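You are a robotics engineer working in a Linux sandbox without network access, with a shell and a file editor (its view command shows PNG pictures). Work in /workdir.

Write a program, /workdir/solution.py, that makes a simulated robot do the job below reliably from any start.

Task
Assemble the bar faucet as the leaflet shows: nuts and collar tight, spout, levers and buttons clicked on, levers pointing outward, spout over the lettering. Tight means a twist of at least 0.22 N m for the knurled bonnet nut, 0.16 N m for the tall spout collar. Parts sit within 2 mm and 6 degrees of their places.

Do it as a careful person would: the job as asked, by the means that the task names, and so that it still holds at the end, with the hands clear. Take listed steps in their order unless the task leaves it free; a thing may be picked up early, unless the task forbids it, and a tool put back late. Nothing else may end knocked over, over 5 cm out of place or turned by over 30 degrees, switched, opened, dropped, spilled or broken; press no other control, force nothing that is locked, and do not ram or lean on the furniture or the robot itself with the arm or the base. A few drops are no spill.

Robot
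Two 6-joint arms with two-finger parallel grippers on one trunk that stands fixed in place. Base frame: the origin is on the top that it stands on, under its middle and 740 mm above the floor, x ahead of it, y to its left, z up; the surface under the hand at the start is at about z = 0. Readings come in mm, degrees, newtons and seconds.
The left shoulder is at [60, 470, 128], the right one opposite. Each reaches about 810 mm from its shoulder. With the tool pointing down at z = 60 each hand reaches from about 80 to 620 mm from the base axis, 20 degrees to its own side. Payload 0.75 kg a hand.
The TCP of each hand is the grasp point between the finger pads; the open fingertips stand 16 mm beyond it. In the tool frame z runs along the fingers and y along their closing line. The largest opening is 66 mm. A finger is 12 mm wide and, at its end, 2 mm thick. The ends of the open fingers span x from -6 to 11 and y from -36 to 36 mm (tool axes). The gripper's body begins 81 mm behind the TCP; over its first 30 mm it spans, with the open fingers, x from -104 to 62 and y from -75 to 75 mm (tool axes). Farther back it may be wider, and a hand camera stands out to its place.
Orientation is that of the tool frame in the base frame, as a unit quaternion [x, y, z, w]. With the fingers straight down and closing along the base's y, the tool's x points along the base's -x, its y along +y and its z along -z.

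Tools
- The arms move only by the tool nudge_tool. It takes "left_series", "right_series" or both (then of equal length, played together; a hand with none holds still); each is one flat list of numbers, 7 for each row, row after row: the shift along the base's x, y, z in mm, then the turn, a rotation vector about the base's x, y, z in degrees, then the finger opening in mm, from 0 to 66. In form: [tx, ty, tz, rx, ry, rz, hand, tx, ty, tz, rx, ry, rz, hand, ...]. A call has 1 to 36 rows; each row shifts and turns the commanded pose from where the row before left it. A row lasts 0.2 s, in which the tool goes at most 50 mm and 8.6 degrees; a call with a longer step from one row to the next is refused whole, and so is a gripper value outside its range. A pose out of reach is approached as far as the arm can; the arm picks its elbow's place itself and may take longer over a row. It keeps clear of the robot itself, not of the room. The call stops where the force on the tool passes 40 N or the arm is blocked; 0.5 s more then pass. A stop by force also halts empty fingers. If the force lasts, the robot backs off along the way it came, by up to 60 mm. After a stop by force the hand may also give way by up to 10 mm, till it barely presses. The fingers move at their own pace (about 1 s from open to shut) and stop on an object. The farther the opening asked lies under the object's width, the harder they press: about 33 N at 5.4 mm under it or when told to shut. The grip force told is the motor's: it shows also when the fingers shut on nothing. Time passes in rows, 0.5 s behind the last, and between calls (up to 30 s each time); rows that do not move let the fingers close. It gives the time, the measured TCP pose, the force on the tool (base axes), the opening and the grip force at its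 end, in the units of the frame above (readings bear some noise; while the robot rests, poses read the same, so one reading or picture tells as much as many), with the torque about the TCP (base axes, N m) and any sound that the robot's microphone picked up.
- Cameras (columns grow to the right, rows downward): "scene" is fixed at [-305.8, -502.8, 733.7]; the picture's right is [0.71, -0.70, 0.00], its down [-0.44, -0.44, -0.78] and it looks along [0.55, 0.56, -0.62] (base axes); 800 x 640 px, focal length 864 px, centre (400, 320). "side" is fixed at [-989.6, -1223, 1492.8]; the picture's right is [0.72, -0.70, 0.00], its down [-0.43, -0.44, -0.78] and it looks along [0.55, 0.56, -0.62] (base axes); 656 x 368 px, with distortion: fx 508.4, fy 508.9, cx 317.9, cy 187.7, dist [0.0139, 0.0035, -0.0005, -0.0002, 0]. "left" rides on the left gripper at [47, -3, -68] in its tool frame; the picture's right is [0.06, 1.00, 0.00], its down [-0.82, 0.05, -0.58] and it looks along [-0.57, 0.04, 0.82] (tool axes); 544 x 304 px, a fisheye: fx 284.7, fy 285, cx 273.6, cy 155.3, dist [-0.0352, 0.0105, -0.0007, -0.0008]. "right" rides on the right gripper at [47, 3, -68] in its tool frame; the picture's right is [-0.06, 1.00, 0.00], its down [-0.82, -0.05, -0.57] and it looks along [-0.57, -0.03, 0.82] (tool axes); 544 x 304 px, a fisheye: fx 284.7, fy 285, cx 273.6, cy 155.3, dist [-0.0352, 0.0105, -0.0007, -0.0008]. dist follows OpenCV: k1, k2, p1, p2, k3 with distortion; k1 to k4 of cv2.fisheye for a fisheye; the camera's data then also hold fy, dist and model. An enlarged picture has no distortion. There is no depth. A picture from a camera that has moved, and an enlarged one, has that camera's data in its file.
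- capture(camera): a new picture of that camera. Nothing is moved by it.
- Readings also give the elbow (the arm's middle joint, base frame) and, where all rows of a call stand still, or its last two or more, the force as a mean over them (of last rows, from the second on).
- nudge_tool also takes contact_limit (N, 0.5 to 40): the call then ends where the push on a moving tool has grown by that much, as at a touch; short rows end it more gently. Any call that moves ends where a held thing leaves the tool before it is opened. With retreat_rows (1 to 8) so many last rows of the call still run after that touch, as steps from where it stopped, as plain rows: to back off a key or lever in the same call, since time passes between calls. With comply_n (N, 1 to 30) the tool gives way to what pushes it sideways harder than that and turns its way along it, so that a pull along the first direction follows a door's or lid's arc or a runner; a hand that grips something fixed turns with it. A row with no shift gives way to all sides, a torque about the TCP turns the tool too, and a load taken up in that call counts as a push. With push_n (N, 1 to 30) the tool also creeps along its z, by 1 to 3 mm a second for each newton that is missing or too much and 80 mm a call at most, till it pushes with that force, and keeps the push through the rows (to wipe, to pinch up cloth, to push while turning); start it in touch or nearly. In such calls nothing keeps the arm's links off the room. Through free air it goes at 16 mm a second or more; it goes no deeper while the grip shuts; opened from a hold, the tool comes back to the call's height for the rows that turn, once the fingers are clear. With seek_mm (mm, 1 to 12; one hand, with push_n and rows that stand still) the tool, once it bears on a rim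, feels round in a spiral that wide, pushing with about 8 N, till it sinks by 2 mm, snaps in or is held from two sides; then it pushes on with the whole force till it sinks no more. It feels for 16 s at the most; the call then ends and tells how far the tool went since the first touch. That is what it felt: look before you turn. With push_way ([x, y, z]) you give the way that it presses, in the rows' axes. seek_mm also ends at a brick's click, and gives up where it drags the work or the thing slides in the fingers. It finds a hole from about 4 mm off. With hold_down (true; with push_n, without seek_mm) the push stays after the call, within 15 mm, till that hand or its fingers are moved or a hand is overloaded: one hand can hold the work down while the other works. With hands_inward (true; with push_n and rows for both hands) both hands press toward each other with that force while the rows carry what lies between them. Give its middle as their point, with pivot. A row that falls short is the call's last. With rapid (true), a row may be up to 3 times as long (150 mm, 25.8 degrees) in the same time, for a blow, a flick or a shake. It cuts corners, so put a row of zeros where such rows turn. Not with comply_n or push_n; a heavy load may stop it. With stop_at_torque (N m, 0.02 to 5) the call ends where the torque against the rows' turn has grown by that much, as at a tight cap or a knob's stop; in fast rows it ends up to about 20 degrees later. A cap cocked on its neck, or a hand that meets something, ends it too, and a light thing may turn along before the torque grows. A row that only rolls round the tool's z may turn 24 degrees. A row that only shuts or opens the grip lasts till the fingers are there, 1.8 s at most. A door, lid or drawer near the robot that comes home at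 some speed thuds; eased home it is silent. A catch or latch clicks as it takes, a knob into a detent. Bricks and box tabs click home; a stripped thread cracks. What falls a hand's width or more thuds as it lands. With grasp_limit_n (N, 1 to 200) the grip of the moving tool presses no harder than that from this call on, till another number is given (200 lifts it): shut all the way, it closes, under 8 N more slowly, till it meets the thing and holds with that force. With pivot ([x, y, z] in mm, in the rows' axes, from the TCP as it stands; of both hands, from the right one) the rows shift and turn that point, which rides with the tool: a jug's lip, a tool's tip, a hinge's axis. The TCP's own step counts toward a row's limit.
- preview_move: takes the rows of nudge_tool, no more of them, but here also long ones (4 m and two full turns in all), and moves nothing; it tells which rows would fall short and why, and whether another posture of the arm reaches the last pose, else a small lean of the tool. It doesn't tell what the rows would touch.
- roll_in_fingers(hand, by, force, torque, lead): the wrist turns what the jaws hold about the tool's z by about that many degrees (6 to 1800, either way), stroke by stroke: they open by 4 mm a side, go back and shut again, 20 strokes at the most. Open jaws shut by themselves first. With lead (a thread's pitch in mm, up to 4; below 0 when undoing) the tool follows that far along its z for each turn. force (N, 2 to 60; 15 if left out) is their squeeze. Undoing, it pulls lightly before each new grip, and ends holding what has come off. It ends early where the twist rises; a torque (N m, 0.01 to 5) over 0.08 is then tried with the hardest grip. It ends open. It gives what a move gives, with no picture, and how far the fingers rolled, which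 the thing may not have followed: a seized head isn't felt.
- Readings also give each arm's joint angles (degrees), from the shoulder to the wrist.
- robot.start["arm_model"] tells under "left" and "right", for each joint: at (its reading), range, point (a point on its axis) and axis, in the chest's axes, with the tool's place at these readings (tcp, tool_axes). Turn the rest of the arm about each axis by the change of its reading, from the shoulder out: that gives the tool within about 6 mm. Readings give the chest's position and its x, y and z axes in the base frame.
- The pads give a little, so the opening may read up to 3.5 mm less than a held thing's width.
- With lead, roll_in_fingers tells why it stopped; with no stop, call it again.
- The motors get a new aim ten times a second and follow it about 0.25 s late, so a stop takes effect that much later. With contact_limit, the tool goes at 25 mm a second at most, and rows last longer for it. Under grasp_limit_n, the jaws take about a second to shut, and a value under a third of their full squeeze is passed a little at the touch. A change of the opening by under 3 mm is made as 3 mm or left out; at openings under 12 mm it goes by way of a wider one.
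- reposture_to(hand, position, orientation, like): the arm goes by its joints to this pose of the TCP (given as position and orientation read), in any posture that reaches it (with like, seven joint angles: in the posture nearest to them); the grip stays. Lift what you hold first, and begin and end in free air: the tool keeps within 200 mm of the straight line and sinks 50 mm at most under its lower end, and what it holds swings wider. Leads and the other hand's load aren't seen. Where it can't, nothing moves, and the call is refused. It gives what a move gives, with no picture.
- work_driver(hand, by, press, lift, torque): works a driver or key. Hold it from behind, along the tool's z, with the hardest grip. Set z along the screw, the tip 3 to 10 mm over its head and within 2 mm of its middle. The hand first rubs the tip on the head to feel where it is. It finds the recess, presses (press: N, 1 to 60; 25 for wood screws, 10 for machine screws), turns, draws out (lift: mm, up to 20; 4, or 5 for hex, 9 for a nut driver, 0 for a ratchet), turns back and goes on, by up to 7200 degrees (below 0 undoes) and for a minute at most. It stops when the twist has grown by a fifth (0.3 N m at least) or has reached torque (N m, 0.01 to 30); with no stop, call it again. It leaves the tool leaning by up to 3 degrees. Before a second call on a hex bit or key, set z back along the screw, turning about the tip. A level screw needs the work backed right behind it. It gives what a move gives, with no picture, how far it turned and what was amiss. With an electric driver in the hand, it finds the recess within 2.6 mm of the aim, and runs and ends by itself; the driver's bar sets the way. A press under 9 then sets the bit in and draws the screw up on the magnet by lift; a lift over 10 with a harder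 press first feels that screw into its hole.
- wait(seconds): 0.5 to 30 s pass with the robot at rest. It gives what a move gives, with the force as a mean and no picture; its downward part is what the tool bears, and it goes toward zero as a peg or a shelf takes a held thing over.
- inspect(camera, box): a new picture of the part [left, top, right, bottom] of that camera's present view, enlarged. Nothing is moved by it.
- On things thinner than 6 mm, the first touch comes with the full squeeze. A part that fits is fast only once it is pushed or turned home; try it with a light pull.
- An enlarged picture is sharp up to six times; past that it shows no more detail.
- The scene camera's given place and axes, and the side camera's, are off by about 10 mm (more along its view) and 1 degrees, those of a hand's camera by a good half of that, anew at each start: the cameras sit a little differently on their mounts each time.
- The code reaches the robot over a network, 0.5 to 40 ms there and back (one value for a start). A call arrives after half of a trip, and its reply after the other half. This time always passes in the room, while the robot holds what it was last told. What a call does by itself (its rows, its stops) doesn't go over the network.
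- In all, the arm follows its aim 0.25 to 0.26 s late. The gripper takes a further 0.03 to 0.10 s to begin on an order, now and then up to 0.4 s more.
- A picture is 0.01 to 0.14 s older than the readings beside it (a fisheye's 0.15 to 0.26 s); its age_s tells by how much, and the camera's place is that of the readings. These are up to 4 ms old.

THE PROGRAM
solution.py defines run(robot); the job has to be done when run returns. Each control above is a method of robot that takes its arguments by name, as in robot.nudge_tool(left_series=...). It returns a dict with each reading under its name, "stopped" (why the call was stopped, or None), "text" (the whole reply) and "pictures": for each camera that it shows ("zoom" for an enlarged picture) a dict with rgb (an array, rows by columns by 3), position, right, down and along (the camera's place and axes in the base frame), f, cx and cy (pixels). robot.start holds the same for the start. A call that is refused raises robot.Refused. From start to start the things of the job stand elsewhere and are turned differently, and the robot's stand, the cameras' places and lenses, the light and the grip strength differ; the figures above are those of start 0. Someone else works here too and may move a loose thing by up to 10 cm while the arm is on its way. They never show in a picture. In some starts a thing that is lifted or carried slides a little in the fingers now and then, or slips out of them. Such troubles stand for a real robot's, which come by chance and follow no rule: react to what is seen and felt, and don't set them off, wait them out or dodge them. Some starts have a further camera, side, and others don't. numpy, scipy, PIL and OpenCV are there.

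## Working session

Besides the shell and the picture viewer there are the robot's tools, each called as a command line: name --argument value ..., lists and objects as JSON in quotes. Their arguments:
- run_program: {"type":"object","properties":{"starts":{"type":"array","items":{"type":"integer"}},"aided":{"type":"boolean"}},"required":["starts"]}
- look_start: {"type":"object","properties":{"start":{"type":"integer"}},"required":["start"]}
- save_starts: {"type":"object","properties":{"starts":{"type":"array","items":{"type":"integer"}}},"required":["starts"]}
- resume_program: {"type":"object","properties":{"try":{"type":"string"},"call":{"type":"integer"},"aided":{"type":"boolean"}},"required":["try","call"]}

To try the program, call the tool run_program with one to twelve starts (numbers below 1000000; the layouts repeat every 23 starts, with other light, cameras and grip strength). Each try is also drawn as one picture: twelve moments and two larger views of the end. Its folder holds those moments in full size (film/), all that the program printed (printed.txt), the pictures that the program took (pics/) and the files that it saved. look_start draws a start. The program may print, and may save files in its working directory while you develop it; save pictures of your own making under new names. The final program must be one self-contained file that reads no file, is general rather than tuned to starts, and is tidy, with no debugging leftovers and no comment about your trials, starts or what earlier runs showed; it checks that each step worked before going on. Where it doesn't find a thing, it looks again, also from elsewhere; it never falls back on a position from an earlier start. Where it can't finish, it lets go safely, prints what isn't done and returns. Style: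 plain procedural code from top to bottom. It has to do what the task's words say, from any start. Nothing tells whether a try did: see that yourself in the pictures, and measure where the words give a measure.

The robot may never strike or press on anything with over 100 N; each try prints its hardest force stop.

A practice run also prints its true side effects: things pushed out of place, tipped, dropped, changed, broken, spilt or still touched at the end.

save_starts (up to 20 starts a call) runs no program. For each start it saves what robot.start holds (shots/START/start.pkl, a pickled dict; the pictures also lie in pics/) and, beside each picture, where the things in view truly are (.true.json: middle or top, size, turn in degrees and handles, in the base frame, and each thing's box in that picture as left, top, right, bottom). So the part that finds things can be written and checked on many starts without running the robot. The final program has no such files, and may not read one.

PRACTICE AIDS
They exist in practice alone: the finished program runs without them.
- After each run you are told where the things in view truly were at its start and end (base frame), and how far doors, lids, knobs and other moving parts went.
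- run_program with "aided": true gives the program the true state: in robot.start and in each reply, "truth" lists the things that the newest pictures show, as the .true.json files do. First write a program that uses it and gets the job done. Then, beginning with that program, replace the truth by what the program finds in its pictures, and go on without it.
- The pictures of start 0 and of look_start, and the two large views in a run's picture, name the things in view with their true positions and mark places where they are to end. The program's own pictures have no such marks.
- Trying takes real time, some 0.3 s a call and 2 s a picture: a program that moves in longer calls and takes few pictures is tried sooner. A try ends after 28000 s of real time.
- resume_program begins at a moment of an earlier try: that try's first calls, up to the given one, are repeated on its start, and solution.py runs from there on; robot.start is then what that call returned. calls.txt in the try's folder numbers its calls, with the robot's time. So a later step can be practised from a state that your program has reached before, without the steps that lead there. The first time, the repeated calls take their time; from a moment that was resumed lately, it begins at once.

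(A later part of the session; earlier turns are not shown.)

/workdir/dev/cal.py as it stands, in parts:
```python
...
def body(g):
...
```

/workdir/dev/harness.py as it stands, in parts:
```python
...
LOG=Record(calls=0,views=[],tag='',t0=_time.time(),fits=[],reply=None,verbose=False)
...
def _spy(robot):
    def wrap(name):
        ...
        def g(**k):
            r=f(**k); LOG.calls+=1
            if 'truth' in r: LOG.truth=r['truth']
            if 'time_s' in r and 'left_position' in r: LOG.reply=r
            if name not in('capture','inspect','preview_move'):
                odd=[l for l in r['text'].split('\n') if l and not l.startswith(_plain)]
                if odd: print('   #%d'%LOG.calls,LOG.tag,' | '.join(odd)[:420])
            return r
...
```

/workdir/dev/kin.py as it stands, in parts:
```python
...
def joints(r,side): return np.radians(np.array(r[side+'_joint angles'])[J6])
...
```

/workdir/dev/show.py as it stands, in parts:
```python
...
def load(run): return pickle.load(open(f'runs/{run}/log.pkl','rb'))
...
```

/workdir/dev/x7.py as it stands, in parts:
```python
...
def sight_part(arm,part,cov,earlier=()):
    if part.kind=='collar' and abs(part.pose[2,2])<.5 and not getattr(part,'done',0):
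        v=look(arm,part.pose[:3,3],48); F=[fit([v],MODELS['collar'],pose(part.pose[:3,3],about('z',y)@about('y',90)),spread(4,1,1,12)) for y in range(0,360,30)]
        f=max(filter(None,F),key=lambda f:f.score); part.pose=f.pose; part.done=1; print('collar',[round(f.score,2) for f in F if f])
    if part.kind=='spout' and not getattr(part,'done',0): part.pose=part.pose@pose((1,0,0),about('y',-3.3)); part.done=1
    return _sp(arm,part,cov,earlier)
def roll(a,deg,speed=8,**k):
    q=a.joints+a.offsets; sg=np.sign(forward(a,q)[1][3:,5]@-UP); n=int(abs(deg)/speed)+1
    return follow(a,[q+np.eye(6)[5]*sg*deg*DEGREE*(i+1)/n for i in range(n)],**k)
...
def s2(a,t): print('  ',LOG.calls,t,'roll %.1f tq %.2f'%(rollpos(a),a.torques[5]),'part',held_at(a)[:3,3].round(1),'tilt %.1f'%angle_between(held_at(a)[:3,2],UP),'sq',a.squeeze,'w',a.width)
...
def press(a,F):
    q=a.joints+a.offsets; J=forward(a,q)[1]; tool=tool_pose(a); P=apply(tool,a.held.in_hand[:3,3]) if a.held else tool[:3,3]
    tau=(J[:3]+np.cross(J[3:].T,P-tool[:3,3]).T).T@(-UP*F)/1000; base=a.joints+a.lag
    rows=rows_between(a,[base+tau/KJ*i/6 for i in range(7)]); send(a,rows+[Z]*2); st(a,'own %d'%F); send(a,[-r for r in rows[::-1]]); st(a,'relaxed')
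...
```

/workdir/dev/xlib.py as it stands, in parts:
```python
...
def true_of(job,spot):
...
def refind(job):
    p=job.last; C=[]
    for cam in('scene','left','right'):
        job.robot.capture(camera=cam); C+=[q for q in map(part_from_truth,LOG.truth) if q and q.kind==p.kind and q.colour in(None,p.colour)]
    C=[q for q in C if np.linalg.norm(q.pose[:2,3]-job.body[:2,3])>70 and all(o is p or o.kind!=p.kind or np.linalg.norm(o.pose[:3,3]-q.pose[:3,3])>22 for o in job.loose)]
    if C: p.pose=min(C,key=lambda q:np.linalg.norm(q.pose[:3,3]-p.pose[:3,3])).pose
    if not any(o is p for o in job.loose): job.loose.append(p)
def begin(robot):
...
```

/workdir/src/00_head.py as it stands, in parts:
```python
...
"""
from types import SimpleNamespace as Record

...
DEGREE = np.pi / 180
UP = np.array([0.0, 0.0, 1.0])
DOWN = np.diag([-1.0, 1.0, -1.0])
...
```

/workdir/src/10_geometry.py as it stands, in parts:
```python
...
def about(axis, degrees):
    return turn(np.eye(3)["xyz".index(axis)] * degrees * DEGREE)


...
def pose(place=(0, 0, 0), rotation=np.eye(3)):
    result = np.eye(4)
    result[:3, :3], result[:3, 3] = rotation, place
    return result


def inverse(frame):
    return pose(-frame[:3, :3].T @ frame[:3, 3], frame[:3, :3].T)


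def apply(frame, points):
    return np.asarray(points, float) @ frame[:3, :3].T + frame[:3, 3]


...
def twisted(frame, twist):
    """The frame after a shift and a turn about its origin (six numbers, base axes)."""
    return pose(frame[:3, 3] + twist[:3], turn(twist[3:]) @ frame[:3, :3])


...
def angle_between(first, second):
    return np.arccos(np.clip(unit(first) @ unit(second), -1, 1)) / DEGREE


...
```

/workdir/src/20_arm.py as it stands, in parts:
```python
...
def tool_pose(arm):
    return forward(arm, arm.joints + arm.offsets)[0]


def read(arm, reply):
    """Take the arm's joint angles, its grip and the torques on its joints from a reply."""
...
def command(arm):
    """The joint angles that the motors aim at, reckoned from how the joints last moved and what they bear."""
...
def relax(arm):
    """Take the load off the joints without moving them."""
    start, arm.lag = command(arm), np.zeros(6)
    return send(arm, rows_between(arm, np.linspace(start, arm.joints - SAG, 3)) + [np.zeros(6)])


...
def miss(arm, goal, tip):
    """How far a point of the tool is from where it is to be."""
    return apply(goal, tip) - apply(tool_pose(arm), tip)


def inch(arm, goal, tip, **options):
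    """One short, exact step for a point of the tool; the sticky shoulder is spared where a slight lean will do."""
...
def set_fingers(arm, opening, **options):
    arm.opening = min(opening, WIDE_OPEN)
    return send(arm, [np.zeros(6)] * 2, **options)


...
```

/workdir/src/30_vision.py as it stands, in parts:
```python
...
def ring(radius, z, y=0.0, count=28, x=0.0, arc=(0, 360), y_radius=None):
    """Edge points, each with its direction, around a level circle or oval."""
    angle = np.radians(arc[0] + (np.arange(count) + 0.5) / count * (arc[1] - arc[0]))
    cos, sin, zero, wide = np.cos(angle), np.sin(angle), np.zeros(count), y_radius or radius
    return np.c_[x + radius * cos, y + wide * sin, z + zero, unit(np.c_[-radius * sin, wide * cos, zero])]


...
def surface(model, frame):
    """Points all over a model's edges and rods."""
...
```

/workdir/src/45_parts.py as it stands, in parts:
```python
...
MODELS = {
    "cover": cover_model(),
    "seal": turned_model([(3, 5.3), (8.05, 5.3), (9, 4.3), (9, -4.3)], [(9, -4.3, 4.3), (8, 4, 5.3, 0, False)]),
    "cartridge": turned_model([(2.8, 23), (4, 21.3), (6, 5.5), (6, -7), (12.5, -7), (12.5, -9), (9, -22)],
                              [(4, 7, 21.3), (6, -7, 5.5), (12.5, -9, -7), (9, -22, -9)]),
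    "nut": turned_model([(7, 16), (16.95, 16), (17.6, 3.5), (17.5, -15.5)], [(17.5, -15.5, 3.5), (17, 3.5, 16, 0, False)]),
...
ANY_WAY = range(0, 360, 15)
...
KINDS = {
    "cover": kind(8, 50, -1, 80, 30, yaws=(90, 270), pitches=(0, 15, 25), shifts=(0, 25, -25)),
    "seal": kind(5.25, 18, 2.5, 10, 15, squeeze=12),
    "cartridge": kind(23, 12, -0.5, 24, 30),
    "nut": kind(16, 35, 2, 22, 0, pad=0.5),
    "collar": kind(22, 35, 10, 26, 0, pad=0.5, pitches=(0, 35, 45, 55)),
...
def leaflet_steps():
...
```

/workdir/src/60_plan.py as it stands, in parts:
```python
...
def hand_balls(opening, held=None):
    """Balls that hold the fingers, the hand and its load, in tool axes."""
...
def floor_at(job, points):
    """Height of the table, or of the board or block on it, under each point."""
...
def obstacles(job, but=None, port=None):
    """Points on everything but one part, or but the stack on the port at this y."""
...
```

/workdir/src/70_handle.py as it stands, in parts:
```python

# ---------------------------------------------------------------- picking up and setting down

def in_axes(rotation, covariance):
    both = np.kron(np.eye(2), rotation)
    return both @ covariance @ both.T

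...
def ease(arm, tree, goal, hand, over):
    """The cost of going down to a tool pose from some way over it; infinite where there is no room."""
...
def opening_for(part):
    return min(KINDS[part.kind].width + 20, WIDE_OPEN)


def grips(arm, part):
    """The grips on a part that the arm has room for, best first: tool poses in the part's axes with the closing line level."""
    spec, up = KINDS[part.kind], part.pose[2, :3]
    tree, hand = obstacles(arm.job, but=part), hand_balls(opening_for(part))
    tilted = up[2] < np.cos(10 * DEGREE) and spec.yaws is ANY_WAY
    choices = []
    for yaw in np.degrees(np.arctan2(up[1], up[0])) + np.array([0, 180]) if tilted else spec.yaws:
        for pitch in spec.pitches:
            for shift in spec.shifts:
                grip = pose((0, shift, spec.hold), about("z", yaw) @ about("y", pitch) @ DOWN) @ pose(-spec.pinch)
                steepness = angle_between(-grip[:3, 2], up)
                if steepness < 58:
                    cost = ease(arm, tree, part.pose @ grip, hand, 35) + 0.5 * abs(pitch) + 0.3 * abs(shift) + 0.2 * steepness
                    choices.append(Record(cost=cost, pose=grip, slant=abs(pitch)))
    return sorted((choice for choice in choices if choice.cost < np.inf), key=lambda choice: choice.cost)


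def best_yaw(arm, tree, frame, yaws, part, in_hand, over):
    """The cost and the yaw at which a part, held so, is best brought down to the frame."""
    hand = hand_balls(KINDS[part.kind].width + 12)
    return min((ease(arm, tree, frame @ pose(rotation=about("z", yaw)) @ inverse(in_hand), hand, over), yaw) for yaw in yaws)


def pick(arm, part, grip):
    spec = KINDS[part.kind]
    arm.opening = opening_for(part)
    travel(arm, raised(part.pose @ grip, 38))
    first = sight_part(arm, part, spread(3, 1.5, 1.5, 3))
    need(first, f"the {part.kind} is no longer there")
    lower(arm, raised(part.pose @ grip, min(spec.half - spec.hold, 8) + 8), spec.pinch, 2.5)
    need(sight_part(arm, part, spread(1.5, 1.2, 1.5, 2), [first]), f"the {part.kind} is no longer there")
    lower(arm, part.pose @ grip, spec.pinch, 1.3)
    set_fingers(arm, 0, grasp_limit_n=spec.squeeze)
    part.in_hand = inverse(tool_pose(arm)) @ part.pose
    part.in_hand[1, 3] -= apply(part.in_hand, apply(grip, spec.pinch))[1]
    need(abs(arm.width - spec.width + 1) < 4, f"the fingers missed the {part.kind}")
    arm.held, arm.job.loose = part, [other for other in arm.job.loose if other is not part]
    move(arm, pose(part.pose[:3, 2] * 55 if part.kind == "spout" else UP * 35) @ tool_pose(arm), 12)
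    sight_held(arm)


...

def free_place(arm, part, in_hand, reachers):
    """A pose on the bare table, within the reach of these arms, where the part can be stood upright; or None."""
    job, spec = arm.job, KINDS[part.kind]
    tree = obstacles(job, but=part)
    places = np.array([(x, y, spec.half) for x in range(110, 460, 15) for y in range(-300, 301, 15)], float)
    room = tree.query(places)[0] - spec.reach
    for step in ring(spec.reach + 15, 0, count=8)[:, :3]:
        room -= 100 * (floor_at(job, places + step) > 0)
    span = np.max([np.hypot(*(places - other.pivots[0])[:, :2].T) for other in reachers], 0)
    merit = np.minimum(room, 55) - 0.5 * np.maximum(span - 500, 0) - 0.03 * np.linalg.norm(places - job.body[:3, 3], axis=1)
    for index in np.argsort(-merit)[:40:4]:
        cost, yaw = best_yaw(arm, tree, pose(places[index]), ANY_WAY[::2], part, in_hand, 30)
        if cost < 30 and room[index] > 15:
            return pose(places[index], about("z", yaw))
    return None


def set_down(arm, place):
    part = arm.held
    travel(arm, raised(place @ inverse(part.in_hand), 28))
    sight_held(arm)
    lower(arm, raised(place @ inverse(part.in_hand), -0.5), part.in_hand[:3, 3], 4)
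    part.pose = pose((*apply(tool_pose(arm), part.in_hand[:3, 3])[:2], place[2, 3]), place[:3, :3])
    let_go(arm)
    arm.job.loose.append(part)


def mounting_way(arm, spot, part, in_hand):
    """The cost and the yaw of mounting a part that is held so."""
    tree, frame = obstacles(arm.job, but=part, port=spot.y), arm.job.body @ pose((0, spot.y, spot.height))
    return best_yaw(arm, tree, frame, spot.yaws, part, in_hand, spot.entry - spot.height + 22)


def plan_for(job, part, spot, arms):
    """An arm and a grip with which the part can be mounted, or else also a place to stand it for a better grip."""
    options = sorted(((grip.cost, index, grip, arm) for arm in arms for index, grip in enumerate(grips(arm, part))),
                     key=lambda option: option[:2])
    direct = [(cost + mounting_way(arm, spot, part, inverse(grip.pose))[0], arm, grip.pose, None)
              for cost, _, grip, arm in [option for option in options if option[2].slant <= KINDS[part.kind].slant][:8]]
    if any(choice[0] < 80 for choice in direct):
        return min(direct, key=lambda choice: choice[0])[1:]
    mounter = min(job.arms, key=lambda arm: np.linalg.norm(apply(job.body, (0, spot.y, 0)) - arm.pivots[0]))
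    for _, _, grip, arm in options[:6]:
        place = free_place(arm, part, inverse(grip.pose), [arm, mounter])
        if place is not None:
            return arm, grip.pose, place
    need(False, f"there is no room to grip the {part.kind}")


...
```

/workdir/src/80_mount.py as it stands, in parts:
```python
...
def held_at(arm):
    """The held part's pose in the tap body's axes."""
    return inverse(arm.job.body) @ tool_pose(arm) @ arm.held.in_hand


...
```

View /workdir/m0.png

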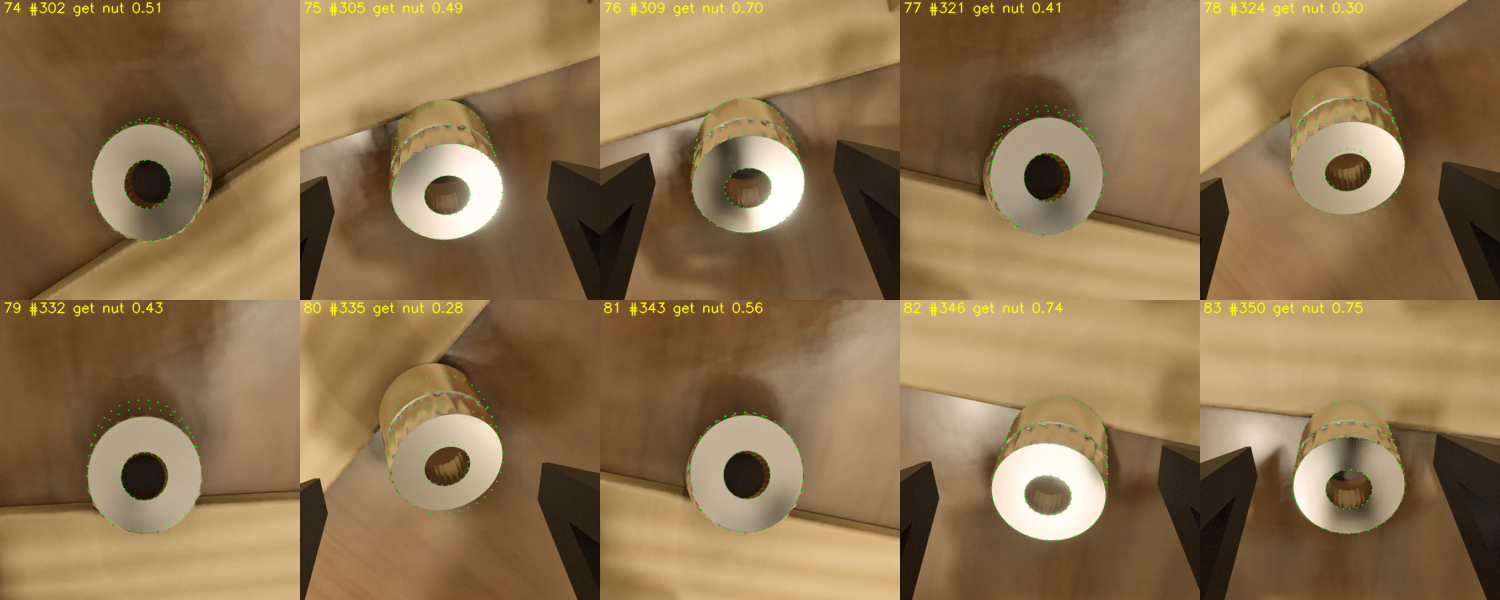

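```bash
cd /workdir; python - <<'E'
p='src/70_handle.py'; s=open(p).read()
a=s.index('def grips'); b=s.index('def pick')
s=s[:a]+'''def grips(arm, part, frame):
    """The grips that the arm has room for on a part that lies so, best first: tool poses in the part's axes."""
    spec, up = KINDS[part.kind], frame[2, :3]
    tree, hand = obstacles(arm.job, but=part), hand_balls(opening_for(part))
    yaws, pitches, choices = spec.yaws, spec.pitches, []
    if up[2] < np.cos(10 * DEGREE) and yaws is ANY_WAY:
        yaws = np.degrees(np.arctan2(up[1], up[0])) + np.array([0, 180])
        pitches = sorted({*pitches, *range(-180, 180, 15)})
    for yaw, pitch, shift in product(yaws, pitches, spec.shifts):
        hold = spec.hold * np.clip(2 * np.cos(pitch * DEGREE), -1, 1)
        grip = pose((0, shift, hold), about("z", yaw) @ about("y", pitch) @ DOWN) @ pose(-spec.pinch)
        steepness = angle_between(-grip[:3, 2], up)
        if steepness < STEEPEST:
            cost = ease(arm, tree, frame @ grip, hand, 35) + 0.5 * abs(pitch) + 0.3 * abs(shift) + 0.2 * steepness
            choices.append(Record(cost=cost, pose=grip, slant=abs(pitch)))
    return sorted((choice for choice in choices if choice.cost < np.inf), key=lambda choice: choice.cost)


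def ways_down(arm, tree, frame, yaws, part, in_hand, over):
    """The costs and yaws at which a part, held so, can be brought down to the frame, best first."""
    hand = hand_balls(KINDS[part.kind].width + 12)
    return sorted((ease(arm, tree, twisted(frame, np.eye(6)[5] * yaw * DEGREE) @ inverse(in_hand), hand, over), yaw) for yaw in yaws)


'''+s[b:]
a=s.index('def free_place'); b=s.index('def set_down')
s=s[:a]+'''def free_place(arm, part, grip, reachers):
    """A pose on the bare table, within the reach of these arms, where a part gripped so can be stood upright
    or else be laid ready for that; or None."""
    job, spec, in_hand, rest = arm.job, KINDS[part.kind], inverse(grip.pose), np.eye(3)
    if grip.slant > STEEPEST:
        rest = DOWN @ in_hand[:3, :3]
        lean = np.degrees(np.arctan2(rest[0, 2], rest[2, 2]))
        rest = about("y", np.copysign(90, lean) - lean) @ rest
    tree, height = obstacles(job, but=part), -surface(MODELS[part.kind], pose(rotation=rest))[:, 2].min()
    places = np.array([(x, y, height) for x in range(110, 460, 15) for y in range(-300, 301, 15)], float)
    room = tree.query(places)[0] - spec.reach
    for step in ring(spec.reach + 15, 0, count=8)[:, :3]:
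        room -= 100 * (floor_at(job, places + step) > 0)
    span = np.max([np.hypot(*(places - other.pivots[0])[:, :2].T) for other in reachers], 0)
    merit = np.minimum(room, 55) - 0.5 * np.maximum(span - 500, 0) - 0.03 * np.linalg.norm(places - job.body[:3, 3], axis=1)
    for index in np.argsort(-merit)[:60:4]:
        for cost, yaw in ways_down(arm, tree, pose(places[index], rest), ANY_WAY[::2], part, in_hand, 30)[:8]:
            place = pose(places[index], about("z", yaw) @ rest)
            if cost < 30 and room[index] > 15 and (grip.slant < STEEPEST or any(
                    then.slant < STEEPEST and then.cost < 55 for then in grips(arm, part, place))):
                return place
    return None


'''+s[b:]
s=s.replace("return best_yaw(arm, tree, frame, spot.yaws, part, in_hand, spot.entry - spot.height + 22)","return ways_down(arm, tree, frame, spot.yaws, part, in_hand, spot.entry - spot.height + 22)[0]")
s=s.replace("enumerate(grips(arm, part))","enumerate(grips(arm, part, part.pose))")
s=s.replace("place = free_place(arm, part, inverse(grip.pose), [arm, mounter])","place = free_place(arm, part, grip, [arm, mounter])")
s=s.replace("# ---------------------------------------------------------------- picking up and setting down\n","# ---------------------------------------------------------------- picking up and setting down\n\nSTEEPEST = 58\n\n")
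open(p,'w').write(s)
p='src/00_head.py'; s=open(p).read()
s=s.replace("from types import","from itertools import product\nfrom types import"); open(p,'w').write(s)
p='src/80_mount.py'; s=open(p).read()
s+='''

def wound(arm):
    """How far the wrist has rolled clockwise, in degrees."""
    return arm.joints[5] / DEGREE * np.sign(arm.axes[5] @ arm.home[:3, 2])


def twist(arm):
    """The torque with which the wrist turns its load clockwise."""
    return -arm.torques[5] * np.sign(arm.axes[5] @ arm.home[:3, 2])


def regrip(arm, spot, height):
    """Open the fingers, wind the wrist back and centre them again round the part at this height."""
    spec = KINDS[spot.kind]
    set_fingers(arm, spec.width + 10)
    relax(arm)
    roll(arm, -160 - wound(arm), 22)
    for _ in range(3):
        yaw = np.degrees(np.arctan2(*-tool_pose(arm)[1::-1, 0]))
        goal = pose(apply(arm.job.body, (0, spot.y, height + spec.hold)), about("z", yaw) @ DOWN) @ pose(-spec.pinch)
        error = miss(arm, goal, spec.pinch)
        if np.hypot(*error[:2]) < 1.5 and abs(error[2]) < 3 and angle_between(tool_pose(arm)[:3, 2], -UP) < 1.2:
            break
        inch(arm, goal, spec.pinch)
        relax(arm)
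'''
open(p,'w').write(s)
E
cat > dev/d3.py <<'E'
exec(open('dev/off.py').read())
job,_=pickle.load(open('runs/023_start0/state_cal.pkl','rb'))
c=[p for p in job.loose if p.kind=='collar'][0]; c.pose=pose((324,-203,28.5),about('z',229)@about('y',90)); spot=leaflet_steps()[8]
job.loose=[p for p in job.loose if p.kind not in('cover','seal','cartridge','nut')]
for i in range(3):
    t=time.time(); a,g,pl=plan_for(job,c,spot,job.arms); print(a.side,'slant',angle_between(-g[:3,2],UP),'place',pl is not None and (pl[:3,3],pl[:3,2]),time.time()-t)
    if pl is None: break
    c.pose=pl
E
python dev/d3.py
python - <<'E'
p='/workdir/dev/x7.py'; s=open(p).read()
a=s.index('def roll'); b=s.index('KJ=')
s=s[:a]+'''def s2(a,t): T=inverse(a.job.body)@tool_pose(a); print('  ',LOG.calls,t,'roll %.1f tw %.2f'%(wound(a),twist(a)),'pinch',apply(T,(.5,0,12)).round(1),'tilt %.1f'%angle_between(T[:3,2],-UP),'sq',a.squeeze,'w',a.width)
def screw(a,spot,light,final):
    job=a.job; h=held_at(a)[2,3]; relax(a)
    for stroke in range(10):
        set_fingers(a,0,grasp_limit_n=light); s2(a,'grip'); w=wound(a)
        r=roll(a,165-w,10,stop_at_torque=.15); s2(a,'turn'); h-=(wound(a)-w)/360*1.4; true_of(job,spot)
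        if r['stopped'] and wound(a)<120: break
        regrip(a,spot,h)
    set_fingers(a,0,grasp_limit_n=200); s2(a,'hard'); out=[]
    for i in range(22):
        roll(a,1.5,8); out.append('%.1f:%.2f'%(wound(a),twist(a)))
        if twist(a)>final: break
    print('   ',' '.join(out)); s2(a,'end'); true_of(job,spot)
'''+s[b:]
s=s.replace("base=a.joints+a.lag","base=command(a)")
open(p,'w').write(s)
p='/workdir/dev/xlib.py'; s=open(p).read()
s=s.replace("    if C: p.pose=","    p.done=0\n    if C: p.pose=")
s=s.replace("    if not any(o is p","    if p.truth['tilt']>10 and p.kind!='collar': p.wide=1\n    if not any(o is p")
open(p,'w').write(s)
p='/workdir/dev/harness.py'; s=open(p).read()
s=s.replace("' | '.join(odd)[:420])","' | '.join(odd).replace('; the commanded pose is now the measured one','')[:200])")
open(p,'w').write(s)
E
sed -i 's/if part.kind==.spout. and not/if part.kind!="collar" and part.truth["tilt"]>10 and cov[0,0]>30 and not getattr(part,"tdone",0): cov=spread(5,2,14,5)\n    &/' dev/x7.py; sed -i "s/\[round(f.score,2) for f in F if f\]/np.array([f.score for f in F if f])/" dev/x7.py; head -12 dev/x7.py | cut -c1-150; ./mk "dev/xlib.py dev/x7.py"
```

```text
right slant 75.0 place (array([125.  , -90.  ,  17.36]), array([-0., -1.,  0.])) 2.4893569946289062
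right slant 59.99999999999999 place (array([125.  , -15.  ,  17.36]), array([-0., -1., -0.])) 0.6840507984161377
right slant 59.99999999999999 place (array([125.  , -15.  ,  17.36]), array([-0., -1., -0.])) 0.6789414882659912
_sp=sight_part
def sight_part(arm,part,cov,earlier=()):
    if part.kind=='collar' and abs(part.pose[2,2])<.5 and not getattr(part,'done',0):
        v=look(arm,part.pose[:3,3],48); F=[fit([v],MODELS['collar'],pose(part.pose[:3,3],about('z',y)@about('y',90)),spread(4,1,1,12)) for y in range(
        f=max(filter(None,F),key=lambda f:f.score); part.pose=f.pose; part.done=1; print('collar',np.array([f.score for f in F if f]))
    if part.kind!="collar" and part.truth["tilt"]>10 and cov[0,0]>30 and not getattr(part,"tdone",0): cov=spread(5,2,14,5)
    if part.kind=='spout' and not getattr(part,'done',0): part.pose=part.pose@pose((1,0,0),about('y',-3.3)); part.done=1
    return _sp(arm,part,cov,earlier)
def s2(a,t): T=inverse(a.job.body)@tool_pose(a); print('  ',LOG.calls,t,'roll %.1f tw %.2f'%(wound(a),twist(a)),'pinch',apply(T,(.5,0,12)).round(1),'t
def screw(a,spot,light,final):
    job=a.job; h=held_at(a)[2,3]; relax(a)
    for stroke in range(10):
```

```bash
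cd /workdir; python - <<'E'
p='src/70_handle.py'; s=open(p).read()
s=s.replace("""+ 0.3 * abs(shift) + 0.2 * steepness
            choices.append(Record(cost=cost, pose""","""+ 0.3 * abs(shift) + 0.2 * steepness
            choices.append(Record(cost=cost + 40 * (abs(pitch) > STEEPEST), pose""")
open(p,'w').write(s)
E
python dev/d3.py;  ./mk "dev/xlib.py dev/x7.py"
```

```text
right slant 75.0 place (array([125.  , -90.  ,  17.36]), array([-0., -1.,  0.])) 2.4376327991485596
right slant 45.0 place (array([125., -15.,  22.]), array([0., 0., 1.])) 0.5874876976013184
left slant 0.0 place False 1.5280635356903076
```

run_program --starts '[0,25]' --aided true

```text
start 0: the program ran to its end; ended at 475 s after 344 calls; force stops 0; side effects: tap nut1 is still touched; tap nut1 does not stay where it was left; picture: runs/026_start0/film.png
truly, at the start (base frame, mm): brass tap body middle [248.0, 7.0, 36.0], turned -88.0 degrees; chrome deck cover middle [385.0, 316.0, 18.0], turned 154.0 degrees; seat seal middle [196.0, 168.0, 15.0], turned 162.0 degrees; seat seal middle [324.0, 412.0, 5.0], turned 70.0 degrees; seat seal middle [429.0, 202.0, 5.0], turned 35.0 degrees; valve cartridge middle [263.0, 320.0, 33.0], turned -92.0 degrees; valve cartridge middle [151.0, -26.0, 23.0], turned 173.0 degrees; knurled bonnet nut middle [394.0, 91.0, 16.0], turned -113.0 degrees; knurled bonnet nut middle [290.0, -369.0, 21.0], turned 11.0 degrees; tall spout collar middle [325.0, -207.0, 28.0], turned 54.0 degrees; red banded lever middle [260.0, -202.0, 24.0], turned -90.0 degrees; blue banded lever middle [193.0, -230.0, 24.0], turned -5.0 degrees; index button middle [380.0, -165.0, 16.0], turned -90.0 degrees; index button middle [380.0, -225.0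, 16.0], turned -90.0 degrees; gooseneck spout middle [325.0, -310.0, 100.0], turned -90.0 degrees; spout parts board middle [285.0, -240.0, 27.0], turned -90.0 degrees
truly, at the end (base frame, mm): brass tap body middle [263.0, -10.0, 36.0], turned -96.0 degrees; chrome deck cover middle [263.0, -9.0, 44.0], turned 84.0 degrees; seat seal middle [268.0, 40.0, 51.0], turned 145.0 degrees; seat seal middle [258.0, -59.0, 51.0], turned -6.0 degrees; valve cartridge middle [268.0, 41.0, 80.0], turned -141.0 degrees; valve cartridge middle [258.0, -60.0, 80.0], turned -141.0 degrees; knurled bonnet nut middle [268.0, 41.0, 70.0], turned -155.0 degrees; knurled bonnet nut middle [249.0, -43.0, 138.0], turned -168.0 degrees; tall spout collar middle [323.0, -205.0, 28.0], turned 138.0 degrees; red banded lever middle [260.0, -202.0, 24.0], turned -90.0 degrees; blue banded lever middle [193.0, -230.0, 24.0], turned -5.0 degrees; index button middle [380.0, -165.0, 16.0], turned -90.0 degrees; index button middle [380.0, -225.0, 16.0], turned -90.0 degrees; gooseneck spout middle [325.0, -310.0, 100.0], turned -90.0 degrees; spout parts board middle [285.0, -240.0, 27.0], turned -90.0 degrees; valve parts board middle [272.0, 274.0, 5.0], turned -92.0 degrees
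w 33.7
   TRUE the nut at the hot port ['[ 0.3 50.   2. ] yaw 54 tilt 0'] body [256.  -1.] -2
   257 grip roll -161.0 tw 0.06 pinch [ 1.1 51.9  3.9] tilt 0.2 sq 9.0 w 33.7
   258 turn roll 164.7 tw 0.07 pinch [-12.1  54.9   3.6] tilt 1.1 sq 9.2 w 33.7
   TRUE the nut at the hot port ['[-0.5 51.2  1. ] yaw 174 tilt 0'] body [243.   5.] 5
   269 grip roll -159.3 tw 0.05 pinch [-5.5 49.4  3.7] tilt 0.9 sq 5.8 w 34.3
   270 turn roll 164.2 tw 0.00 pinch [ 5.7 52.8  2.8] tilt 2.3 sq 8.9 w 33.7
   TRUE the nut at the hot port ['[ 0. 50. -1.] yaw -155 tilt 0'] body [250.  11.] 0
   281 grip roll -159.7 tw -0.08 pinch [ 4.  52.2  2.4] tilt 1.7 sq 7.9 w 34.2
   282 turn roll 164.7 tw 0.03 pinch [ 2.9 55.7  3.3] tilt 1.9 sq 5.9 w 33.7
   TRUE the nut at the hot port ['[ 0. 50. -2.] yaw -126 tilt 0'] body [250.  11.] 0
   291 grip roll -159.9 tw 0.00 pinch [ 3.8 51.9  0.9] tilt 0.7 sq 8.4 w 33.7
   #292 put nut stopped in row 18 (left hand): the held thing left the tool
   292 turn roll 6.4 tw -0.07 pinch [ 9.9 61.  -1.4] tilt 1.9 sq 5.6 w 0.0
   TRUE the nut at the hot port ['[ 0.5 51.2 -2. ] yaw -154 tilt 0'] body [261.  -7.] -5
   294 hard roll 6.3 tw -0.07 pinch [ 9.9 61.  -1.4] tilt 1.9 sq 5.8 w 0.0
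    7.3:-0.02 8.9:0.02 10.4:-0.01 12.0:-0.00 13.4:-0.03 14.8:0.01 16.3:0.03 18.1:0.05 19.1:0.08 20.9:-0.01 22.3:0.09 23.9:0.08 25.5:0.06 26.3:0.11 28.1:0.00 29.3:0.17 31.2:0.04 32.9:0.02 33.9:0.14 35.7:0.02 37.3:0.07 38.8:0.05
   316 end roll 38.8 tw 0.05 pinch [14.  64.6 -0.7] tilt 2.4 sq 5.3 w 0.0
   TRUE the nut at the hot port ['[ 0.5 51.2 -2. ] yaw -154 tilt 0'] body [261.  -7.] -5
   TRUE the nut at the hot port ['[-0.4 51.2 -2. ] yaw -155 tilt 0'] body [263. -10.] -6
the nut at the cold port right in hand [1.41 0.05 9.47] [ 0.    0.01 -1.  ]
Traceback (most recent call last):
  File "solution.py", line 1228, in run
    try: (globals().get('experiment') or _run)(_spy(robot))
         ~~~~~~~~~~~~~~~~~~~~~~~~~~~~~~~~~~~~~^^^^^^^^^^^^^
  File "solution.py", line 1343, in experiment
    bring_over(a,spot); st(a,'hover')
    ~~~~~~~~~~^^^^^^^^
  File "solution.py", line 1146, in bring_over
    sight_body(arm)
    ~~~~~~~~~~^^^^^
  File "solution.py", line 1122, in sight_body
    need(found and found.score > 0.3, "the tap body is not where it was")
    ~~~~^^^^^^^^^^^^^^^^^^^^^^^^^^^^^^^^^^^^^^^^^^^^^^^^^^^^^^^^^^^^^^^^^
  File "solution.py", line 23, in need
    raise RuntimeError(complaint)
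RuntimeError: the tap body is not where it was

calls 344 real 467 cpu 33

start 25: the program ran to its end; ended at 654 s after 428 calls; force stops 0; side effects: tap nut1 is still touched; tap nut1 does not stay where it was left; picture: runs/026_start25/film.png
truly, at the start (base frame, mm): brass tap body middle [275.0, -40.0, 36.0], turned -90.0 degrees; chrome deck cover middle [112.0, 312.0, 8.0], turned -114.0 degrees; seat seal middle [173.0, 56.0, 5.0], turned -58.0 degrees; seat seal middle [366.0, 9.0, 5.0], turned -154.0 degrees; seat seal middle [205.0, 381.0, 5.0], turned -103.0 degrees; valve cartridge middle [275.0, 255.0, 33.0], turned -90.0 degrees; valve cartridge middle [365.0, 79.0, 23.0], turned 113.0 degrees; knurled bonnet nut middle [409.0, -87.0, 16.0], turned -84.0 degrees; knurled bonnet nut middle [230.0, -431.0, 16.0], turned -109.0 degrees; tall spout collar middle [66.0, -298.0, 18.0], turned -33.0 degrees; red banded lever middle [260.0, -252.0, 24.0], turned -90.0 degrees; blue banded lever middle [97.0, -197.0, 14.0], turned -142.0 degrees; index button middle [380.0, -215.0, 16.0], turned -90.0 degrees; index button middle [380.0, -275.0, 16.0], turned -90.0 degrees; gooseneck spout middle [325.0, -360.0, 100.0], turned -90.0 degrees; leaflet middle [559.0, -33.0, 133.0], turned -91.0 degrees
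truly, at the end (base frame, mm): brass tap body middle [308.0, 30.0, 36.0], turned -93.0 degrees; chrome deck cover middle [307.0, 30.0, 44.0], turned 87.0 degrees; seat seal middle [311.0, 80.0, 51.0], turned -108.0 degrees; seat seal middle [308.0, 30.0, 51.0], turned -96.0 degrees; seat seal middle [305.0, -21.0, 51.0], turned -169.0 degrees; valve cartridge middle [311.0, 80.0, 80.0], turned -108.0 degrees; valve cartridge middle [305.0, -21.0, 80.0], turned 71.0 degrees; knurled bonnet nut middle [311.0, 81.0, 70.0], turned -88.0 degrees; knurled bonnet nut middle [272.0, -89.0, 139.0], turned -65.0 degrees; tall spout collar middle [66.0, -298.0, 18.0], turned -33.0 degrees; red banded lever middle [260.0, -252.0, 24.0], turned -90.0 degrees; blue banded lever middle [97.0, -197.0, 14.0], turned -142.0 degrees; index button middle [380.0, -215.0, 16.0], turned -90.0 degrees; index button middle [380.0, -275.0, 16.0], turned -90.0 degrees; gooseneck spout middle [325.0, -360.0, 100.0], turned -90.0 degrees; spout parts board middle [285.0, -290.0, 27.0], turned -90.0 degrees
3 55.6  4.1] tilt 2.2 sq 13.2 w 0.0
   TRUE the nut at the hot port ['[ 0.4 50.1 -2. ] yaw -88 tilt 0'] body [302.  19.] -3
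   348 grip roll -160.3 tw 0.01 pinch [ 0.5 49.7 -3.3] tilt 0.3 sq 12.0 w 0.0
   349 turn roll 164.5 tw 0.04 pinch [-0.3 51.8 -0.9] tilt 0.7 sq 11.9 w 0.0
   TRUE the nut at the hot port ['[ 0.4 50.1 -2. ] yaw -88 tilt 0'] body [302.  19.] -3
   356 grip roll -159.7 tw 0.02 pinch [ 0.3 51.1 -4.5] tilt 0.3 sq 25.8 w 0.0
   357 turn roll 164.4 tw 0.01 pinch [-1.3 52.4 -4. ] tilt 0.4 sq 26.0 w 0.0
   TRUE the nut at the hot port ['[-0.7 51.  -2. ] yaw -88 tilt 0'] body [304.  20.] -3
   364 grip roll -159.9 tw 0.01 pinch [ 0.  51.9 -5.1] tilt 0.9 sq 12.0 w 0.0
   365 turn roll 164.6 tw 0.02 pinch [-1.1 51.4 -4. ] tilt 0.7 sq 12.6 w 0.0
   TRUE the nut at the hot port ['[ 0.4 50.1 -2. ] yaw -88 tilt 0'] body [304.  22.] -3
   372 grip roll -160.3 tw 0.01 pinch [-1.  51.3 -6.6] tilt 1.2 sq 12.3 w 0.0
   373 turn roll 165.1 tw 0.03 pinch [-2.5 50.8 -7.6] tilt 0.9 sq 12.6 w 0.0
   TRUE the nut at the hot port ['[ 0.4 50.1 -2. ] yaw -88 tilt 0'] body [306.  24.] -3
   382 hard roll -160.6 tw 0.03 pinch [ 0.4 50.1 -9.1] tilt 0.7 sq 25.3 w 0.0
    -159.4:0.05 -158.1:0.06 -156.5:0.06 -155.0:0.05 -153.5:0.04 -152.1:0.04 -150.6:0.06 -149.0:0.06 -147.7:0.03 -145.9:0.05 -144.5:0.07 -143.1:0.08 -141.5:0.00 -140.0:0.04 -138.7:0.05 -137.2:0.06 -135.3:0.04 -134.1:0.04 -132.8:0.05 -130.9:0.01 -129.7:0.05 -128.2:0.05
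   404 end roll -128.2 tw 0.05 pinch [ 0.  49.1 -7.2] tilt 0.7 sq 24.8 w 0.0
   TRUE the nut at the hot port ['[ 0.3 51.1 -2. ] yaw -88 tilt 0'] body [308.  30.] -3
   TRUE the nut at the hot port ['[ 0.3 51.1 -2. ] yaw -88 tilt 0'] body [308.  30.] -3
the nut at the cold port right in hand [-0.22  0.4  14.37] [ 0. -0. -1.]
Traceback (most recent call last):
  File "solution.py", line 1228, in run
    try: (globals().get('experiment') or _run)(_spy(robot))
         ~~~~~~~~~~~~~~~~~~~~~~~~~~~~~~~~~~~~~^^^^^^^^^^^^^
  File "solution.py", line 1343, in experiment
    bring_over(a,spot); st(a,'hover')
    ~~~~~~~~~~^^^^^^^^
  File "solution.py", line 1146, in bring_over
    sight_body(arm)
    ~~~~~~~~~~^^^^^
  File "solution.py", line 1122, in sight_body
    need(found and found.score > 0.3, "the tap body is not where it was")
    ~~~~^^^^^^^^^^^^^^^^^^^^^^^^^^^^^^^^^^^^^^^^^^^^^^^^^^^^^^^^^^^^^^^^^
  File "solution.py", line 23, in need
    raise RuntimeError(complaint)
RuntimeError: the tap body is not where it was

calls 428 real 553 cpu 44
```

```bash
cd /workdir; awk '/nut at the hot port left/{f=1} f' runs/026_start25/printed.txt | cut -c1-150 | head -32;  awk '/nut at the hot port left/{f=1} f' runs/026_start0/printed.txt | cut -c1-150 | head -9; grep -h TROUBLE runs/026*/printed.txt; ls runs/026_start25 runs/026_start25/film
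```

```text
the nut at the hot port left in hand [ 1.25 -0.22  9.42] [-0.  0. -1.]
   232 hover part [ 0.3 50.9 52.1] tilt 0.0 w 33.5 tq [-0.3 -1.8 -0.4  0.1 -0.3  0. ] Fz 1.3
   241 sunk part [ 0.5 49.6  2.3] tilt 1.1 w 33.2 tq [ 0.7 -7.2 -4.  -0.1  0.9  0. ] Fz 17.6
   242  part [ 0.  51.2  3. ] tilt 1.3 w 33.2 tq [ 0.7 -7.2 -4.  -0.1  0.9  0. ] Fz 17.6
   TRUE the nut at the hot port ['[-0.2 51.   2. ] yaw -146 tilt 0'] body [248.   7.] 2
   245 grip roll 6.0 tw 0.00 pinch [ 3.2 46.8  0.6] tilt 1.9 sq 8.3 w 33.7
   246 turn roll 164.6 tw 0.07 pinch [ 8.5 45.6  3.7] tilt 2.2 sq 8.4 w 33.7
   TRUE the nut at the hot port ['[ 0.3 50.   2. ] yaw 54 tilt 0'] body [256.  -1.] -2
   257 grip roll -161.0 tw 0.06 pinch [ 1.1 51.9  3.9] tilt 0.2 sq 9.0 w 33.7
runs/026_start25:
calls.txt
film
film.png
log.pkl
pics
printed.txt
s_411_nut.png
solution.py
state_cal.pkl

runs/026_start25/film:
00_0s.png
01_36s.png
02_88s.png
03_130s.png
04_165s.png
05_236s.png
06_332s.png
07_398s.png
08_464s.png
09_530s.png
10_609s.png
11_654s.png
```

View /workdir/runs/026_start25/film.png

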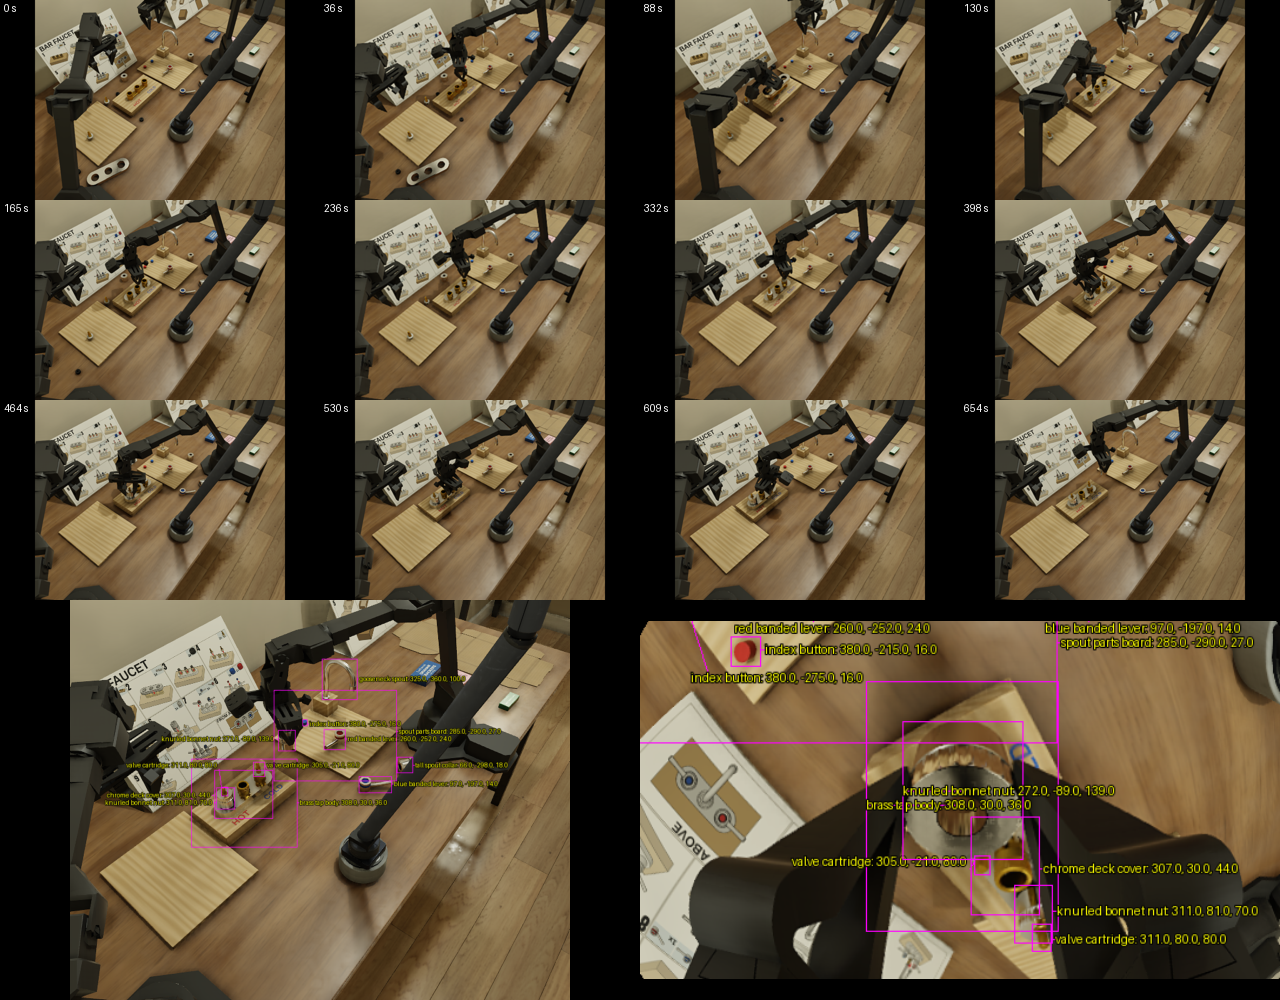

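```bash
cd /workdir; awk '/nut at the hot port/{f=1} f' runs/026_start25/printed.txt | cut -c1-150 | head -26; grep "TRUE" runs/026_start25/printed.txt | head -6 | cut -c1-150
```

```text
the nut at the hot port right in hand [ 0.33  0.35 11.52] [ 0.01  0.   -1.  ]
   274 hover part [-0.6 50.4 49.1] tilt 0.6 w 33.2 tq [-0.1  4.  -1.   0.1  0.3 -0. ] Fz 4.4
   282 sunk part [ 0.5 50.6  1.8] tilt 0.8 w 33.2 tq [-0.4 -4.6 -2.9  0.   0.3 -0.1] Fz 10.2
   283  part [ 0.2 50.3  2.3] tilt 1.4 w 33.2 tq [-0.4 -4.6 -2.9  0.   0.3 -0.1] Fz 10.2
   TRUE the nut at the hot port ['[ 0. 51.  2.] yaw -75 tilt 0'] body [275. -40.] 0
   286 grip roll 7.2 tw 0.01 pinch [ 0.6 50.2  1.6] tilt 0.5 sq 7.2 w 33.7
   287 turn roll 165.1 tw 0.05 pinch [ 0.6 50.8  8.9] tilt 1.2 sq 6.0 w 33.7
   TRUE the nut at the hot port ['[ 0. 51.  2.] yaw 128 tilt 0'] body [275. -40.] 0
   296 grip roll -160.5 tw 0.05 pinch [ 0.9 50.8  4.3] tilt 1.0 sq 6.5 w 34.2
   297 turn roll 164.3 tw 0.07 pinch [ 0.6 52.2  4.6] tilt 1.5 sq 5.4 w 33.7
   TRUE the nut at the hot port ['[ 0. 51.  0.] yaw 159 tilt 0'] body [275. -40.] 0
   306 grip roll -159.5 tw 0.02 pinch [ 0.6 50.2  1.4] tilt 1.1 sq 5.2 w 34.5
   307 turn roll 164.2 tw 0.07 pinch [ 0.5 52.6  7. ] tilt 1.0 sq 5.9 w 33.7
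   TRUE the nut at the hot port ['[ 0. 51. -1.] yaw -140 tilt 0'] body [275. -40.] 0
   314 grip roll -160.3 tw -0.02 pinch [ 1.1 51.3  2.6] tilt 0.6 sq 6.6 w 34.3
   315 turn roll 164.4 tw 0.07 pinch [ 0.5 53.3 -2.5] tilt 1.4 sq 4.1 w 33.8
   TRUE the nut at the hot port ['[ 0. 51. -2.] yaw -79 tilt 0'] body [275. -40.] 0
   326 grip roll -159.6 tw 0.05 pinch [ 0.5 50.2  0.2] tilt 0.2 sq 7.0 w 34.7
   #327 put nut stopped in row 30 (right hand): the torque grew by the amount asked
   327 turn roll 122.8 tw 0.02 pinch [-8.1 57.9  2.1] tilt 1.2 sq 1.3 w 29.4
   TRUE the nut at the hot port ['[-0.9 51.  -2. ] yaw -85 tilt 0'] body [276. -45.] -1
   338 grip roll -160.5 tw 0.04 pinch [ 1.2 52.2 -0.8] tilt 1.7 sq 12.9 w 0.0
   339 turn roll 164.8 tw 0.04 pinch [-0.3 55.6  4.1] tilt 2.2 sq 13.2 w 0.0
   TRUE the nut at the hot port ['[ 0.4 50.1 -2. ] yaw -88 tilt 0'] body [302.  19.] -3
   348 grip roll -160.3 tw 0.01 pinch [ 0.5 49.7 -3.3] tilt 0.3 sq 12.0 w 0.0
   349 turn roll 164.5 tw 0.04 pinch [-0.3 51.8 -0.9] tilt 0.7 sq 11.9 w 0.0
   TRUE the cover at the middle port ['[ -1.   0. -28.] yaw 90 tilt 0'] body [275. -40.] 0
   TRUE the seal at the hot port ['[  0.  51. -21.] yaw -105 tilt 0'] body [275. -40.] 0
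   TRUE the seal at the middle port ['[  0.   0. -21.] yaw -93 tilt 0'] body [275. -40.] 0
   TRUE the seal at the cold port ['[  0. -51. -21.] yaw -165 tilt 0'] body [275. -40.] 0
   TRUE the cartridge at the hot port ['[ 0. 51.  8.] yaw -105 tilt 0'] body [275. -40.] 0
   TRUE the cartridge at the cold port ['[  0. -51.   8.] yaw 74 tilt 0'] body [275. -40.] 0
```

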